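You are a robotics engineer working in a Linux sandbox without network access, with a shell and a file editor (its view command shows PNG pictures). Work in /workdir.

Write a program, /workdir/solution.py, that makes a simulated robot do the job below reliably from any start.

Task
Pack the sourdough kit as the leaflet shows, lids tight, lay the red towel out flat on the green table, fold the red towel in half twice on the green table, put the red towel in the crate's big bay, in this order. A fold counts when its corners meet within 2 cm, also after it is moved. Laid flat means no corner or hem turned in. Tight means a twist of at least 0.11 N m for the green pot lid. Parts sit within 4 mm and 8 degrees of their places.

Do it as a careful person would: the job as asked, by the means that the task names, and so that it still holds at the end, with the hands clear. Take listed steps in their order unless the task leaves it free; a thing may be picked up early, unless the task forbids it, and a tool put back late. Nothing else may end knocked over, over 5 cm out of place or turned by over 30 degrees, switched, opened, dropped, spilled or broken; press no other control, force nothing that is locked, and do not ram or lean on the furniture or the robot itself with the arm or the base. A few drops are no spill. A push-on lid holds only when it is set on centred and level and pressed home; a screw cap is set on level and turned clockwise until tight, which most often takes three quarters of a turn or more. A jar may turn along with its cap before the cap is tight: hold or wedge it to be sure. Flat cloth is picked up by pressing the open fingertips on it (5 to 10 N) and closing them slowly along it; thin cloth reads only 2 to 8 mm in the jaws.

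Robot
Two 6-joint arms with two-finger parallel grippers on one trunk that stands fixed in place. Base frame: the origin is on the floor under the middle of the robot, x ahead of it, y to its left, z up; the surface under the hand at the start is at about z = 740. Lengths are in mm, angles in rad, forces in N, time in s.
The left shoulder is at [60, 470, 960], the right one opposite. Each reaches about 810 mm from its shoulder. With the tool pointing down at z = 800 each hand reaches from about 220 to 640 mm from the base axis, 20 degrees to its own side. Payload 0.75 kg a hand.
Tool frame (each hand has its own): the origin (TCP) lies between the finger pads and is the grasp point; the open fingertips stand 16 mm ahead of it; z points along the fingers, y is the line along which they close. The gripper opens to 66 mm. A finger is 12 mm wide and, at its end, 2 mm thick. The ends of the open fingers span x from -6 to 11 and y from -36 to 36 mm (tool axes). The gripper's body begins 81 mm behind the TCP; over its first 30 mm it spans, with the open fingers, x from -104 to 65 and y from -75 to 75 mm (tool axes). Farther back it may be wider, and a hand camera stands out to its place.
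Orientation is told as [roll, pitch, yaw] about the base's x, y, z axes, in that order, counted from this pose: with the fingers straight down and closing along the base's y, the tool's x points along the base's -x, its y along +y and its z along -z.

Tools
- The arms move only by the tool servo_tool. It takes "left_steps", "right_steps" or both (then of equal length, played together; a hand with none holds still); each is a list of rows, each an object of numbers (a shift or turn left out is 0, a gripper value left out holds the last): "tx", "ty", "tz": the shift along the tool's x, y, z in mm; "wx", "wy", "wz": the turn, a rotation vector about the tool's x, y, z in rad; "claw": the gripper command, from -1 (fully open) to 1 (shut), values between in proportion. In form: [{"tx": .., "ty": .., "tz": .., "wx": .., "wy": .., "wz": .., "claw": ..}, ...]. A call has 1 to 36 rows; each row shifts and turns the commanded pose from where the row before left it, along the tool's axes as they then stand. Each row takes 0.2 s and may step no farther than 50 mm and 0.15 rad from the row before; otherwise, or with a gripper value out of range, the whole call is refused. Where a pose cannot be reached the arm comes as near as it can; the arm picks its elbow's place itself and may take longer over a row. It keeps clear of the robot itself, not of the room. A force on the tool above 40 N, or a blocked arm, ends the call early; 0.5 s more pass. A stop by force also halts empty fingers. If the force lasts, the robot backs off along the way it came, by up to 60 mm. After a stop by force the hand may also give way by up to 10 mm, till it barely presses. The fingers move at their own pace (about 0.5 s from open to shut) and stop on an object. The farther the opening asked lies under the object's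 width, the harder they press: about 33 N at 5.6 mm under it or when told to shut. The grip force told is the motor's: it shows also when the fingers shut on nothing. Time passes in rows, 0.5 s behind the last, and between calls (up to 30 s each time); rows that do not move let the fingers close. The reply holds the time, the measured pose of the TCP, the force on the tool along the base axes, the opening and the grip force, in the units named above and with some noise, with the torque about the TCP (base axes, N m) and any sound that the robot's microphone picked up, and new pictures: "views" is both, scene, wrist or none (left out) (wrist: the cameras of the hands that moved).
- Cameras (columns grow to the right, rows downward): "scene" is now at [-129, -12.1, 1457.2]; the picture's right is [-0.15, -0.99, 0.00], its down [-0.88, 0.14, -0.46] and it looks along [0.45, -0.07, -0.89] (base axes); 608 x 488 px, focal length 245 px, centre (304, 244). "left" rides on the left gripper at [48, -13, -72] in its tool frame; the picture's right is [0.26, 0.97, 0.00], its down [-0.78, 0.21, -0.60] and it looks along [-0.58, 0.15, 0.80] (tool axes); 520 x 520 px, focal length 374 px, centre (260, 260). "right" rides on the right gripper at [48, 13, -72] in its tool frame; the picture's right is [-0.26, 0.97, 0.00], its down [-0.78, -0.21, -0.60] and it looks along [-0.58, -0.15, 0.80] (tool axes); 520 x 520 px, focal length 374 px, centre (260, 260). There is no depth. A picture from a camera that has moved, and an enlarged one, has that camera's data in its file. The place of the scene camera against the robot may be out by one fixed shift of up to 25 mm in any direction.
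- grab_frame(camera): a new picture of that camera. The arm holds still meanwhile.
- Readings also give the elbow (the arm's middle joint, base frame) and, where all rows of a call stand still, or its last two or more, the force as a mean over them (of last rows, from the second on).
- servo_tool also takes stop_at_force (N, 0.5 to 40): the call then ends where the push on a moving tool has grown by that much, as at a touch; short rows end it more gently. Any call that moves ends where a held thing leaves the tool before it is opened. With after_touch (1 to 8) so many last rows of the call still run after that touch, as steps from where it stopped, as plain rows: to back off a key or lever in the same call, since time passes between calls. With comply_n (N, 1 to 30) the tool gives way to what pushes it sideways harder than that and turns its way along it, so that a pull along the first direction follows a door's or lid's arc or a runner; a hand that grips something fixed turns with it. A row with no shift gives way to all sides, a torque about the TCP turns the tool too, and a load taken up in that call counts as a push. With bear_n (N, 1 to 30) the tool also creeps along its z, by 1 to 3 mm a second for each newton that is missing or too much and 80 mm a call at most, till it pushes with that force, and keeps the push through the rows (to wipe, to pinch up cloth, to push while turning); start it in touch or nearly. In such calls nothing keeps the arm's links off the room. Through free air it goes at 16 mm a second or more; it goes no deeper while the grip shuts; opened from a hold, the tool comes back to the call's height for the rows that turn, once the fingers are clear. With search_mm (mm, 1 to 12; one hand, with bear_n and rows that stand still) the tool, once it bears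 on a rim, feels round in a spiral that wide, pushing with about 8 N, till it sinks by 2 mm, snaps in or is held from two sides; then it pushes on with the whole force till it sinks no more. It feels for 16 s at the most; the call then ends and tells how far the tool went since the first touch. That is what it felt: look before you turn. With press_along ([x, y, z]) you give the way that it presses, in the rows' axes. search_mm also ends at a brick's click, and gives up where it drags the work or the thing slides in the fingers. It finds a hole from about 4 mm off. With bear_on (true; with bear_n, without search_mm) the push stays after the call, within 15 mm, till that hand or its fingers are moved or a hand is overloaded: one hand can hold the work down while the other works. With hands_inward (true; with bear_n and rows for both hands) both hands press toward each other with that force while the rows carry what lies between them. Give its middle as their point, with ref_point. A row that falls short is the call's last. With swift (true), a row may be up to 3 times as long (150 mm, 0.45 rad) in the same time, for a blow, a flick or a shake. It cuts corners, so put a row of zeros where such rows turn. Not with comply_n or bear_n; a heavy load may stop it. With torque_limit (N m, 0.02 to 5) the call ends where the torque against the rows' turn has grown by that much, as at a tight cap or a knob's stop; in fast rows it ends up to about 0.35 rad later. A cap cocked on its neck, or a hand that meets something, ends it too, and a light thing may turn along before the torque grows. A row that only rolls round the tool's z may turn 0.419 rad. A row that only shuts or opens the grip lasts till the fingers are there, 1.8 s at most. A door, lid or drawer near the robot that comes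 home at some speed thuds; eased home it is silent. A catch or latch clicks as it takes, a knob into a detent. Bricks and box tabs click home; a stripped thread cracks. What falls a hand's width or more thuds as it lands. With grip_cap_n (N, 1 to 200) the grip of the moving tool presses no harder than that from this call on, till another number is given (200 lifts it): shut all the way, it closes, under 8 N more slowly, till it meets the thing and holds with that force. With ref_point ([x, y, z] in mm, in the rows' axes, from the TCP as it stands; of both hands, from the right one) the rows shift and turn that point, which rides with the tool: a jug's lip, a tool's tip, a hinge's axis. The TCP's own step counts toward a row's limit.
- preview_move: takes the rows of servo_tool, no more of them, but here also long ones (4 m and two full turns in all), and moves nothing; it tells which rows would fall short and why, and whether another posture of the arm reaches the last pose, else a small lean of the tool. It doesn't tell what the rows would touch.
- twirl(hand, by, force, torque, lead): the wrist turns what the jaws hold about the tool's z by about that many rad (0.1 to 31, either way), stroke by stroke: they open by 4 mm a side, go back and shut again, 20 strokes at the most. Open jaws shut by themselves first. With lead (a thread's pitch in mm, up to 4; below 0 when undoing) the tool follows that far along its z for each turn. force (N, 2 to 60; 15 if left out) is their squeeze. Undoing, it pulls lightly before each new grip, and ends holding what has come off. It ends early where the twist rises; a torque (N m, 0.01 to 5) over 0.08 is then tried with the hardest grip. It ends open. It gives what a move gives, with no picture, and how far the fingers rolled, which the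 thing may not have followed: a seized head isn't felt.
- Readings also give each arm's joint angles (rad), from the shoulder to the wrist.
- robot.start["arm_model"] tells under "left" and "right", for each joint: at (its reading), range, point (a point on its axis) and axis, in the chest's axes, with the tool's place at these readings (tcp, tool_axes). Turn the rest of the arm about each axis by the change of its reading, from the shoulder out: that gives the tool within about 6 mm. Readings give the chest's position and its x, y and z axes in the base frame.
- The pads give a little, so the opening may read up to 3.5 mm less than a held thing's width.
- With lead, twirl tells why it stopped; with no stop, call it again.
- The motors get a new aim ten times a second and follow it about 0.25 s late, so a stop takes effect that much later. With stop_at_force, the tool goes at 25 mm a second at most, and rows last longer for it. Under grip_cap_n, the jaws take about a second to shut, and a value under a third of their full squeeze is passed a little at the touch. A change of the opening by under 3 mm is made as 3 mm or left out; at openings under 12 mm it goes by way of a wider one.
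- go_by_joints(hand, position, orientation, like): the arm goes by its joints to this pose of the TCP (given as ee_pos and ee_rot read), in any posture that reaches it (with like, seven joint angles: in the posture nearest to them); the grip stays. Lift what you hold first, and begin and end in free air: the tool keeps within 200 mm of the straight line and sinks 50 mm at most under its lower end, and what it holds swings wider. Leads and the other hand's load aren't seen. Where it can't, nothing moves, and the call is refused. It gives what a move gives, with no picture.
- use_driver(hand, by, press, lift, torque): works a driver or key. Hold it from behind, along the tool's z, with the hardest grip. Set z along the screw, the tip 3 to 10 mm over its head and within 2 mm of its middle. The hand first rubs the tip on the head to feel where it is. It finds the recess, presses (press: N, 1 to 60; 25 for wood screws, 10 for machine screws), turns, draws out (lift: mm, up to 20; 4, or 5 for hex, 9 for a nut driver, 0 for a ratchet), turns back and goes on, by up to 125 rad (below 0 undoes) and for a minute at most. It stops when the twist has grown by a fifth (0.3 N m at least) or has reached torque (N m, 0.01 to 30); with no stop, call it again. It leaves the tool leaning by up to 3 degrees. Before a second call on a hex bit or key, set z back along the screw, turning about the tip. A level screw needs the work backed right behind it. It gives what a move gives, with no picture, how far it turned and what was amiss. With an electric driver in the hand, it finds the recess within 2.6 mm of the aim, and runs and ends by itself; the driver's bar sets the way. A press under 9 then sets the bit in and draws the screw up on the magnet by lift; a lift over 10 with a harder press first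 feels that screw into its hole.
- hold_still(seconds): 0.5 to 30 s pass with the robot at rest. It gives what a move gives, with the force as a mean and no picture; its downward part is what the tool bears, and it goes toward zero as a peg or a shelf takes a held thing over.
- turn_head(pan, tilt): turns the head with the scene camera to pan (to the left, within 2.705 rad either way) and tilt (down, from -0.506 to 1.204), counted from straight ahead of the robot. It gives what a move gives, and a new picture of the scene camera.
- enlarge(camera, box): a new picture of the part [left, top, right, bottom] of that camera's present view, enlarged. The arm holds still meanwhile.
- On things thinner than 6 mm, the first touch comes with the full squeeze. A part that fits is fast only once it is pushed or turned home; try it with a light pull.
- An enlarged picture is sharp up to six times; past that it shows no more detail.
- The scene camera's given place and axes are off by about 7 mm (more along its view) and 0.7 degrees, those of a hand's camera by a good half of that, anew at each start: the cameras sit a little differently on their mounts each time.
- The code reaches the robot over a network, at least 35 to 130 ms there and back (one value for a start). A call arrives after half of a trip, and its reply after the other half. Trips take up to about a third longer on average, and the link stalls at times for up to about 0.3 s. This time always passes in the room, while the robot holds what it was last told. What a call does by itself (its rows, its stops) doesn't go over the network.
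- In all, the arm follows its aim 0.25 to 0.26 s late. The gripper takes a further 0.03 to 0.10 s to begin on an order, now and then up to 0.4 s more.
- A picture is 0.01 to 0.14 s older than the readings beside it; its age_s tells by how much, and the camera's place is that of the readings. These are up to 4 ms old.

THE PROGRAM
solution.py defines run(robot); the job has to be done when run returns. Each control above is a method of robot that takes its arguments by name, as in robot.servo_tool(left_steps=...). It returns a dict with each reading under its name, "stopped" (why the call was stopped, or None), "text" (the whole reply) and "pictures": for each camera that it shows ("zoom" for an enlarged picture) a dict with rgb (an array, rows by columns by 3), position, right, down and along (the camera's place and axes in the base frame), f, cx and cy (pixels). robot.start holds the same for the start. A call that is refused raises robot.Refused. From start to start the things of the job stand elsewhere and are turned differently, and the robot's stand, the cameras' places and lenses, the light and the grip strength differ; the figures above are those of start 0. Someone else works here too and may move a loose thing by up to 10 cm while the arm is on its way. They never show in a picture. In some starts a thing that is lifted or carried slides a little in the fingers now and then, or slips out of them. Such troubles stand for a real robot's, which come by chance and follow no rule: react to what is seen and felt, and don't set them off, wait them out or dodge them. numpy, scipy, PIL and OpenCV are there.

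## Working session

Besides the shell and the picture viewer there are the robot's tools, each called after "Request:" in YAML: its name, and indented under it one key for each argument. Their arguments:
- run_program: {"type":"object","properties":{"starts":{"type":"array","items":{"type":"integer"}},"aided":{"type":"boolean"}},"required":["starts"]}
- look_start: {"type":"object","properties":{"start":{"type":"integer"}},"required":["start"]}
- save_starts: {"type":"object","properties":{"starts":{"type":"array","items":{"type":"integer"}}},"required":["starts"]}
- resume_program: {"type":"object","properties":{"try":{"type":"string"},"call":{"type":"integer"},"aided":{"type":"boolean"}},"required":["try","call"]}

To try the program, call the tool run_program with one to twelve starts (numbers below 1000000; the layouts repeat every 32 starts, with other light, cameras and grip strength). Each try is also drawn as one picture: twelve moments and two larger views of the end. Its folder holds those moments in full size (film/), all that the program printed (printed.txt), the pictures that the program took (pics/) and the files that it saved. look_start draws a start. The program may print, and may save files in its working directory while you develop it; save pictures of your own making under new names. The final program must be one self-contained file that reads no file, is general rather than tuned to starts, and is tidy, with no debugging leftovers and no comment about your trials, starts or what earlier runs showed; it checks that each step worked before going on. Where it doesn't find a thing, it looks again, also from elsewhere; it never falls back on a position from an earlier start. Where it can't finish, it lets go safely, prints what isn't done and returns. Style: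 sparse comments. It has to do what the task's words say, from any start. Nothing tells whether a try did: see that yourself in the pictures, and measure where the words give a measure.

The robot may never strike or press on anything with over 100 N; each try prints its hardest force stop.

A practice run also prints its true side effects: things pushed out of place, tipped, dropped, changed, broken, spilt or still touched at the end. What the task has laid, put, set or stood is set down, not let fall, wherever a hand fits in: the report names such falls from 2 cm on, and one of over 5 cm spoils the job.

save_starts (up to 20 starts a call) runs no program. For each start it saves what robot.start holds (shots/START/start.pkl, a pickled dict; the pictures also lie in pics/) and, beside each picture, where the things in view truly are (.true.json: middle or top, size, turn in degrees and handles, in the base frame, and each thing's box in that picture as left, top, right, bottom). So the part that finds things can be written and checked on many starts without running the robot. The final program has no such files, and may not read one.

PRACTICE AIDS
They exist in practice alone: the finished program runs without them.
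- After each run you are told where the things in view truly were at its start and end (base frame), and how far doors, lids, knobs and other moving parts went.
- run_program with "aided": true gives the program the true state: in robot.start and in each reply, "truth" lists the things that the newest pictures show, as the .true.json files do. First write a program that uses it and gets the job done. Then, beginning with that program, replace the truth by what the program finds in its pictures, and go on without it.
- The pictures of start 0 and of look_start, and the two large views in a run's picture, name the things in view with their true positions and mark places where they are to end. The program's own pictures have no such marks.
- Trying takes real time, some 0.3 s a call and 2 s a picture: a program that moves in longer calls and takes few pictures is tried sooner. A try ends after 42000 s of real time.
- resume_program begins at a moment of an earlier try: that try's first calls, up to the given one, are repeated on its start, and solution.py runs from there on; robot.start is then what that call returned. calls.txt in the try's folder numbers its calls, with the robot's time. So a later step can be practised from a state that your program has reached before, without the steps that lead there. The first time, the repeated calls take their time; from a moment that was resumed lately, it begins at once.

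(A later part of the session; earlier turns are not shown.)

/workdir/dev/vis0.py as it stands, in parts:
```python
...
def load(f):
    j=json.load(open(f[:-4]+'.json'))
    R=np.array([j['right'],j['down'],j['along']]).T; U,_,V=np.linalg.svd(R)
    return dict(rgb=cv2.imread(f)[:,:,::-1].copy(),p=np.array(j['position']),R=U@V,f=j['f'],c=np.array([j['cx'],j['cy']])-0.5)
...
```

Request:
run_program:
  starts: [0,5,14]
  aided: true

```text
start 0: the program ran to its end; ended at 94 s after 93 calls; force stops 0; side effects: none; picture: runs/005_start0/film.png
truly, at the start (base frame, mm): sourdough kit crate middle [567.0, -420.0, 758.0], turned -146.0 degrees; starter pot middle [504.0, 285.0, 771.0], turned 110.0 degrees; flour pot middle [333.0, 466.0, 768.0], turned -43.0 degrees; seed pot middle [601.0, 205.0, 765.0], turned 9.0 degrees; salt pot middle [330.0, 351.0, 762.0], turned -121.0 degrees; round flour brush middle [403.0, 417.0, 768.0], turned -93.0 degrees; small bowl scraper middle [411.0, 307.0, 776.0], turned -72.0 degrees; green pot lid middle [308.0, 278.0, 747.0], turned 84.0 degrees; yellow pot lid middle [496.0, 99.0, 747.0], turned 173.0 degrees; purple pot lid middle [533.0, 443.0, 747.0], turned -25.0 degrees; blue pot lid middle [357.0, 114.0, 747.0], turned 46.0 degrees; red towel middle [414.0, -28.0, 757.0], its own corners [[471.0, 8.0, 741.0], [531.0, -96.0, 743.0], [353.0, -21.0, 748.0], [348.0, 95.0, 752.0]], 26% lying open; green table top [600.0, -70.0, 740.0], turned -90.0 degrees; crate's big bay top [601.0, -472.0, 745.0], turned -146.0 degrees; scraper rest middle [411.0, 307.0, 749.0], turned -72.0 degrees
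truly, at the end (base frame, mm): sourdough kit crate middle [567.0, -420.0, 758.0], turned -146.0 degrees; starter pot middle [504.0, 285.0, 771.0], turned 110.0 degrees; flour pot middle [333.0, 466.0, 768.0], turned -43.0 degrees; seed pot middle [601.0, 205.0, 765.0], turned 9.0 degrees; salt pot middle [330.0, 351.0, 762.0], turned -121.0 degrees; round flour brush middle [403.0, 417.0, 768.0], turned -93.0 degrees; small bowl scraper middle [411.0, 307.0, 776.0], turned -72.0 degrees; green pot lid middle [308.0, 278.0, 747.0], turned 84.0 degrees; yellow pot lid middle [496.0, 99.0, 747.0], turned 173.0 degrees; purple pot lid middle [533.0, 443.0, 747.0], turned -25.0 degrees; blue pot lid middle [357.0, 114.0, 747.0], turned 46.0 degrees; red towel middle [414.0, -28.0, 757.0], its own corners [[471.0, 8.0, 741.0], [531.0, -96.0, 743.0], [353.0, -21.0, 748.0], [348.0, 95.0, 752.0]], 26% lying open; green table top [600.0, -70.0, 740.0], turned -90.0 degrees; crate's big bay top [601.0, -472.0, 745.0], turned -146.0 degrees; scraper rest middle [411.0, 307.0, 749.0], turned -72.0 degrees
ht still -> [488.9, -319.9, 877.9] [-3.7  4.  57.4] F [-6.3, -3.1, 0.2] [0.03, -0.05, 0.03] w 65.9 0.0 None 1.0s
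78 t=74.5 right go [ 483.4 -312.2  886.5] [-0.3  8.3  0. ] -> [480.7, -308.8, 886.6] [-0.1  8.2  0.9] F [-6.5, -2.8, 0.0] [-0.03, 0.04, 0.09] w 65.9 0.1 None 1.6s
79 t=75.3 right still -> [480.9, -307.9, 886.5] [0.1 8.2 0.8] F [-4.6, -0.7, -0.1] [-0.05, 0.1, 0.08] w 65.9 0.0 None 0.9s
80 t=77.4 right go [ 465.6 -288.1  975. ] [  3.9   0.7 -40.1] -> [468.0, -288.7, 969.8] [  3.7   1.2 -40.1] F [8.3, 2.2, 0.0] [0.03, -0.05, 0.04] w 65.9 0.0 None 1.3s
81 t=78.2 right still -> [467.9, -288.5, 970.1] [  3.7   1.2 -40.2] F [8.3, 1.8, 0.0] [0.0, -0.07, 0.02] w 65.9 0.2 None 1.1s
82 t=80.0 right go [ 492.5 -301.6  886. ] [ -5.8   8.1 -80.2] -> [489.7, -298.8, 886.8] [ -6.    8.2 -79.4] F [-7.4, -2.9, -0.8] [0.0, -0.14, 0.06] w 65.9 0.2 None 1.3s
83 t=80.8 right still -> [489.9, -298.6, 886.7] [ -6.    8.3 -79.4] F [-7.6, -1.8, -0.1] [-0.03, -0.1, 0.06] w 65.9 0.2 None 0.9s
84 t=82.6 right go [ 504.5 -294.9  917.1] [  -6.6    2.1 -120.3] -> [502.8, -296.5, 911.3] [  -7.4    1.8 -120.2] F [-3.3, -2.2, -2.2] [0.06, -0.08, 0.08] w 65.9 0.0 None 1.2s
85 t=83.4 right still -> [502.8, -296.6, 911.4] [  -7.4    1.7 -120.2] F [-4.6, -0.8, -2.8] [0.08, -0.11, 0.06] w 65.9 0.1 None 1.2s
86 t=84.9 right go [ 518.6 -294.1  951. ] [   1.9    7.2 -143.2] -> [520.4, -293.6, 943.4] [   1.2    6.3 -143.1] F [9.6, 2.8, -0.1] [-0.03, 0.06, 0.02] w 65.9 0.1 None 1.0s
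87 t=85.7 right still -> [520.3, -293.7, 943.8] [   1.2    6.5 -143.3] F [9.9, 3.0, -0.1] [-0.03, 0.11, 0.05] w 65.9 0.1 None 0.9s
88 t=87.5 right go [ 494.7 -310.7  855.1] [   0.5   -0.7 -103.1] -> [497.1, -306.6, 859.6] [   0.8    0.  -103.6] F [0.3, 0.7, 3.1] [0.04, 0.08, -0.07] w 65.9 0.0 None 1.2s
89 t=88.3 right still -> [497.1, -306.7, 859.4] [   0.8   -0.1 -103.6] F [0.5, 0.7, 3.0] [-0.01, 0.11, -0.11] w 65.9 0.1 None 0.9s
90 t=90.1 right go [ 493.  -310.2  858.1] [  2.4   6.1 -57.3] -> [490.8, -306.6, 851.7] [  1.9   6.4 -57.3] F [1.6, 1.0, -2.7] [-0.01, -0.13, -0.05] w 65.9 0.1 None 1.2s
91 t=90.9 right still -> [490.6, -306.4, 851.7] [  1.9   6.5 -57.2] F [1.5, 0.7, -2.2] [-0.02, -0.08, -0.02] w 65.9 0.0 None 0.9s
92 t=93.2 right go [ 471.2 -312.2  927.1] [-4.1  5.8  0. ] -> [468.5, -313.6, 916.8] [-4.1  7.5 -0.6] F [1.0, -0.3, -4.1] [0.07, -0.06, -0.07] w 65.9 0.1 None 1.5s
93 t=94.0 right still -> [468.5, -313.8, 916.9] [-4.1  7.5 -0.5] F [1.1, -0.4, -4.5] [0.07, -0.09, -0.04] w 65.9 0.0 None 0.9s

start 5: the program ran to its end; ended at 87 s after 93 calls; force stops 0; side effects: none; picture: runs/005_start5/film.png
truly, at the start (base frame, mm): sourdough kit crate middle [478.0, -492.0, 758.0], turned -89.0 degrees; starter pot middle [485.0, 62.0, 771.0], turned 122.0 degrees; flour pot middle [667.0, -205.0, 768.0], turned 166.0 degrees; seed pot middle [453.0, -22.0, 765.0], turned 79.0 degrees; salt pot middle [280.0, 84.0, 762.0], turned -31.0 degrees; round flour brush middle [544.0, 327.0, 768.0], turned -80.0 degrees; small bowl scraper middle [353.0, 211.0, 776.0], turned -56.0 degrees; green pot lid middle [266.0, 176.0, 747.0], turned 6.0 degrees; yellow pot lid middle [447.0, 311.0, 747.0], turned 174.0 degrees; purple pot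 lid middle [353.0, 354.0, 747.0], turned -138.0 degrees; blue pot lid middle [382.0, 122.0, 747.0], turned -69.0 degrees; red towel middle [356.0, -183.0, 758.0], its own corners [[409.0, -142.0, 741.0], [472.0, -243.0, 754.0], [276.0, -189.0, 741.0], [297.0, -80.0, 741.0]], 25% lying open; green table top [550.0, -170.0, 740.0], turned -90.0 degrees; crate's big bay top [540.0, -491.0, 745.0], turned -89.0 degrees; scraper rest middle [353.0, 211.0, 749.0], turned -56.0 degrees; sourdough kit leaflet middle [736.0, 170.0, 873.0], turned -82.0 degrees
truly, at the end (base frame, mm): sourdough kit crate middle [478.0, -492.0, 758.0], turned -89.0 degrees; starter pot middle [485.0, 62.0, 771.0], turned 122.0 degrees; flour pot middle [667.0, -205.0, 768.0], turned 166.0 degrees; seed pot middle [453.0, -22.0, 765.0], turned 79.0 degrees; salt pot middle [280.0, 84.0, 762.0], turned -31.0 degrees; round flour brush middle [544.0, 327.0, 768.0], turned -80.0 degrees; small bowl scraper middle [353.0, 211.0, 776.0], turned -56.0 degrees; green pot lid middle [266.0, 176.0, 747.0], turned 6.0 degrees; yellow pot lid middle [447.0, 311.0, 747.0], turned 174.0 degrees; purple pot lid middle [353.0, 354.0, 747.0], turned -138.0 degrees; blue pot lid middle [382.0, 122.0, 747.0], turned -69.0 degrees; red towel middle [356.0, -183.0, 758.0], its own corners [[409.0, -142.0, 741.0], [472.0, -243.0, 754.0], [276.0, -189.0, 741.0], [297.0, -80.0, 741.0]], 25% lying open; green table top [550.0, -170.0, 740.0], turned -90.0 degrees; crate's big bay top [540.0, -491.0, 745.0], turned -89.0 degrees; scraper rest middle [353.0, 211.0, 749.0], turned -56.0 degrees; sourdough kit leaflet middle [736.0, 170.0, 873.0], turned -82.0 degrees
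 t=66.5 right still -> [347.2, -500.4, 879.6] [-4.6  3.7 57.4] F [0.6, -1.4, 1.4] [0.03, 0.0, 0.03] w 66.0 0.0 None 0.9s
78 t=68.7 right go [ 337.1 -494.3  886.5] [-0.3  8.3  0. ] -> [334.6, -491.8, 886.0] [0.3 8.3 1. ] F [-4.3, 0.7, 0.2] [-0.03, -0.1, 0.13] w 66.0 0.1 None 1.4s
79 t=69.4 right still -> [334.8, -491.9, 886.5] [0.4 8.3 0.9] F [-5.8, 0.3, -1.1] [-0.02, -0.08, 0.09] w 66.0 0.1 None 0.9s
80 t=71.2 right go [ 319.3 -470.1  975. ] [  3.9   0.7 -40.1] -> [319.2, -469.8, 971.6] [  4.1   1.1 -39.9] F [2.4, -0.8, -1.1] [-0.01, -0.05, 0.07] w 66.0 0.0 None 1.3s
81 t=71.9 right still -> [319.0, -469.6, 971.8] [  4.1   1.2 -40. ] F [2.9, -1.1, -1.5] [-0.08, -0.06, 0.12] w 66.0 0.1 None 0.9s
82 t=73.7 right go [ 346.2 -483.6  886. ] [ -5.8   8.1 -80.2] -> [343.2, -480.0, 888.3] [ -6.    8.3 -79.1] F [-5.2, 0.7, 0.4] [-0.04, 0.03, 0.12] w 66.0 0.0 None 1.2s
83 t=74.4 right still -> [343.8, -479.7, 887.1] [ -6.1   8.4 -79.2] F [-5.6, 0.8, 0.1] [-0.03, 0.04, 0.17] w 66.0 0.1 None 0.9s
84 t=76.3 right go [ 358.2 -476.9  917.1] [  -6.6    2.1 -120.3] -> [354.9, -476.8, 911.9] [  -7.7    2.2 -120.3] F [0.3, -0.8, -3.1] [0.06, 0.06, 0.05] w 66.0 0.0 None 1.3s
85 t=77.0 right still -> [355.0, -476.6, 912.0] [  -7.6    2.1 -120.2] F [0.6, -1.2, -3.4] [0.06, 0.07, 0.1] w 66.0 0.1 None 0.9s
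86 t=78.4 right go [ 372.3 -476.1  951. ] [   1.9    7.2 -143.2] -> [373.3, -475.9, 950.3] [   1.1    7.3 -143.1] F [4.9, -1.8, 0.3] [0.05, 0.07, 0.03] w 66.0 0.1 None 1.0s
87 t=79.1 right still -> [373.3, -475.9, 950.5] [   1.1    7.3 -143.2] F [5.6, -1.0, 0.1] [0.02, 0.07, 0.08] w 66.0 0.0 None 0.9s
88 t=80.9 right go [ 348.4 -492.8  855.1] [   0.5   -0.7 -103.1] -> [351.3, -489.2, 860.2] [   1.    -0.2 -103.6] F [1.9, 0.3, 2.4] [0.01, 0.03, -0.13] w 66.0 0.0 None 1.1s
89 t=81.6 right still -> [351.2, -489.3, 859.7] [   1.    -0.3 -103.6] F [0.6, -0.2, 2.5] [0.04, 0.06, -0.12] w 66.0 0.0 None 1.0s
90 t=83.4 right go [ 346.7 -492.2  858.1] [  2.4   6.1 -57.3] -> [344.9, -487.6, 858.7] [  2.5   6.3 -57.3] F [-4.9, 1.2, 1.4] [-0.06, -0.06, -0.07] w 66.0 0.1 None 1.2s
91 t=84.1 right still -> [345.0, -487.4, 858.7] [  2.6   6.3 -57. ] F [-3.9, 1.3, 0.8] [-0.02, 0.1, -0.07] w 66.0 0.1 None 0.8s
92 t=86.3 right go [ 324.9 -494.3  927.1] [-4.1  5.8  0. ] -> [321.7, -492.8, 922.4] [-3.6  6.5 -0.7] F [0.2, -0.4, -3.8] [0.03, -0.12, -0.09] w 66.0 0.0 None 1.4s
93 t=87.0 right still -> [321.6, -492.9, 922.7] [-3.6  6.6 -0.7] F [-0.1, -0.6, -4.5] [0.06, -0.1, -0.15] w 66.0 0.0 None 1.0s

start 14: the program ran to its end; ended at 90 s after 93 calls; force stops 0; side effects: none; picture: runs/005_start14/film.png
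truly, at the start (base frame, mm): sourdough kit crate middle [533.0, -249.0, 758.0], turned 106.0 degrees; starter pot middle [410.0, 528.0, 771.0], turned -30.0 degrees; flour pot middle [666.0, 341.0, 768.0], turned -68.0 degrees; seed pot middle [610.0, 205.0, 765.0], turned -128.0 degrees; salt pot middle [410.0, 261.0, 762.0], turned -25.0 degrees; round flour brush middle [473.0, 168.0, 768.0], turned -22.0 degrees; small bowl scraper middle [498.0, 427.0, 776.0], turned -117.0 degrees; green pot lid middle [407.0, 407.0, 747.0], turned -116.0 degrees; yellow pot lid middle [573.0, 306.0, 747.0], turned -132.0 degrees; purple pot lid middle [506.0, 518.0, 747.0], turned -146.0 degrees; blue pot lid middle [336.0, 192.0, 747.0], turned 119.0 degrees; red towel middle [431.0, 15.0, 759.0], its own corners [[496.0, 45.0, 741.0], [542.0, -48.0, 754.0], [368.0, 11.0, 741.0], [378.0, 126.0, 741.0]], 26% lying open; green table top [600.0, 30.0, 740.0], turned -90.0 degrees; crate's big bay top [473.0, -267.0, 745.0], turned 106.0 degrees; scraper rest middle [498.0, 427.0, 749.0], turned -117.0 degrees
truly, at the end (base frame, mm): sourdough kit crate middle [533.0, -249.0, 758.0], turned 106.0 degrees; starter pot middle [410.0, 528.0, 771.0], turned -30.0 degrees; flour pot middle [666.0, 341.0, 768.0], turned -68.0 degrees; seed pot middle [610.0, 205.0, 765.0], turned -128.0 degrees; salt pot middle [410.0, 261.0, 762.0], turned -25.0 degrees; round flour brush middle [473.0, 168.0, 768.0], turned -22.0 degrees; small bowl scraper middle [498.0, 427.0, 776.0], turned -117.0 degrees; green pot lid middle [407.0, 407.0, 747.0], turned -116.0 degrees; yellow pot lid middle [573.0, 306.0, 747.0], turned -132.0 degrees; purple pot lid middle [506.0, 518.0, 747.0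], turned -146.0 degrees; blue pot lid middle [336.0, 192.0, 747.0], turned 119.0 degrees; red towel middle [431.0, 15.0, 759.0], its own corners [[496.0, 45.0, 741.0], [542.0, -48.0, 754.0], [368.0, 11.0, 741.0], [378.0, 126.0, 741.0]], 26% lying open; green table top [600.0, 30.0, 740.0], turned -90.0 degrees; crate's big bay top [473.0, -267.0, 745.0], turned 106.0 degrees; scraper rest middle [498.0, 427.0, 749.0], turned -117.0 degrees
4.3] [-7.9  2.  19.1] F [-11.3, -7.8, -0.7] [0.05, -0.07, 0.08] w 66.0 0.0 None 1.0s
78 t=71.6 right go [ 647.  -213.2  886.5] [-0.3  8.3  0. ] -> [548.5, -170.2, 900.5] [ -1.2   4.1 -37.5] F [14.3, 8.3, -0.5] [-0.02, 0.01, 0.09] w 66.0 0.1 None 1.5s
79 t=72.4 right still -> [548.4, -170.1, 900.6] [ -1.1   4.2 -37.7] F [11.7, 7.1, 0.0] [-0.08, -0.01, 0.05] w 66.0 0.0 None 0.9s
80 t=74.1 right go [ 629.3 -189.   975. ] [  3.9   0.7 -40.1] -> [548.5, -153.9, 966.0] [  3.6  -0.9 -62.9] F [-4.3, -3.2, 0.4] [0.05, 0.02, 0.08] w 66.0 0.0 None 1.1s
81 t=74.9 right still -> [548.6, -153.8, 965.7] [  3.6  -0.9 -62.9] F [-3.4, -2.9, 0.6] [0.1, -0.09, 0.12] w 66.0 0.0 None 1.0s
82 t=76.7 right go [ 656.1 -202.5  886. ] [ -5.8   8.1 -80.2] -> [565.0, -174.0, 881.5] [  -4.7    6.9 -102. ] F [-4.2, -2.7, 0.5] [-0.03, -0.07, 0.11] w 66.0 0.0 None 1.2s
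83 t=77.5 right still -> [565.0, -173.8, 881.5] [  -4.8    6.9 -102. ] F [-1.0, -1.2, 1.4] [-0.03, -0.03, 0.12] w 66.0 0.1 None 0.9s
84 t=79.1 right go [ 668.1 -195.8  917.1] [  -6.6    2.1 -120.3] -> [574.2, -178.0, 894.8] [  -5.6    2.4 -132.7] F [-2.2, -2.1, -0.7] [0.05, -0.04, 0.09] w 66.0 0.0 None 1.1s
85 t=79.9 right still -> [573.8, -178.2, 895.1] [  -5.7    2.3 -132.8] F [-4.9, -3.0, -1.2] [0.08, -0.06, 0.06] w 66.0 0.2 None 1.0s
86 t=81.2 right go [ 682.2 -195.   951. ] [   1.9    7.2 -143.2] -> [583.1, -179.3, 907.2] [  -0.8    4.5 -146.2] F [4.8, 1.8, -1.7] [0.05, -0.04, 0.07] w 66.0 0.1 None 1.0s
87 t=82.0 right still -> [582.6, -179.6, 907.2] [  -0.9    4.4 -146.2] F [-0.3, -0.4, -3.0] [0.09, -0.02, 0.08] w 66.0 0.0 None 0.9s
88 t=83.8 right go [ 658.3 -211.7  855.1] [   0.5   -0.7 -103.1] -> [556.6, -192.7, 827.7] [  -1.9    0.2 -106.5] F [-0.7, -1.0, 1.9] [0.03, 0.07, -0.07] w 66.0 0.1 None 1.2s
89 t=84.6 right still -> [556.3, -192.8, 826.2] [  -2.     0.  -106.4] F [-0.4, -0.6, 2.3] [0.03, 0.09, -0.07] w 66.0 0.1 None 0.9s
90 t=86.4 right go [ 656.7 -211.1  858.1] [  2.4   6.1 -57.3] -> [549.5, -188.8, 815.3] [ -0.3   8.2 -60.6] F [10.2, 6.2, -2.4] [-0.03, -0.07, -0.09] w 66.0 0.0 None 1.1s
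91 t=87.2 right still -> [549.4, -188.7, 815.3] [ -0.3   8.2 -60.6] F [10.2, 5.0, -1.0] [-0.03, -0.02, -0.05] w 66.0 0.1 None 1.0s
92 t=89.4 right go [ 634.8 -213.2  927.1] [-4.1  5.8  0. ] -> [534.7, -196.9, 896.3] [-3.1  8.4 -3.6] F [-9.1, -5.0, -1.6] [0.03, -0.04, -0.12] w 66.0 0.0 None 1.5s
93 t=90.2 right still -> [534.7, -197.1, 896.3] [-3.1  8.4 -3.5] F [-8.6, -5.9, -2.0] [0.05, -0.09, -0.09] w 66.0 0.0 None 0.9s
```

```bash
cd /workdir; ls runs; for d in $(ls -d runs/* | tail -3); do python3 -c "
import pickle;L=pickle.load(open('$d/log.pkl','rb'));print(sum(l[3] for l in L))"; done
```

```text
003_start15
004_start0
005_start0
005_start14
005_start5
93.62246751785278
90.3062252998352
89.4450147151947
```

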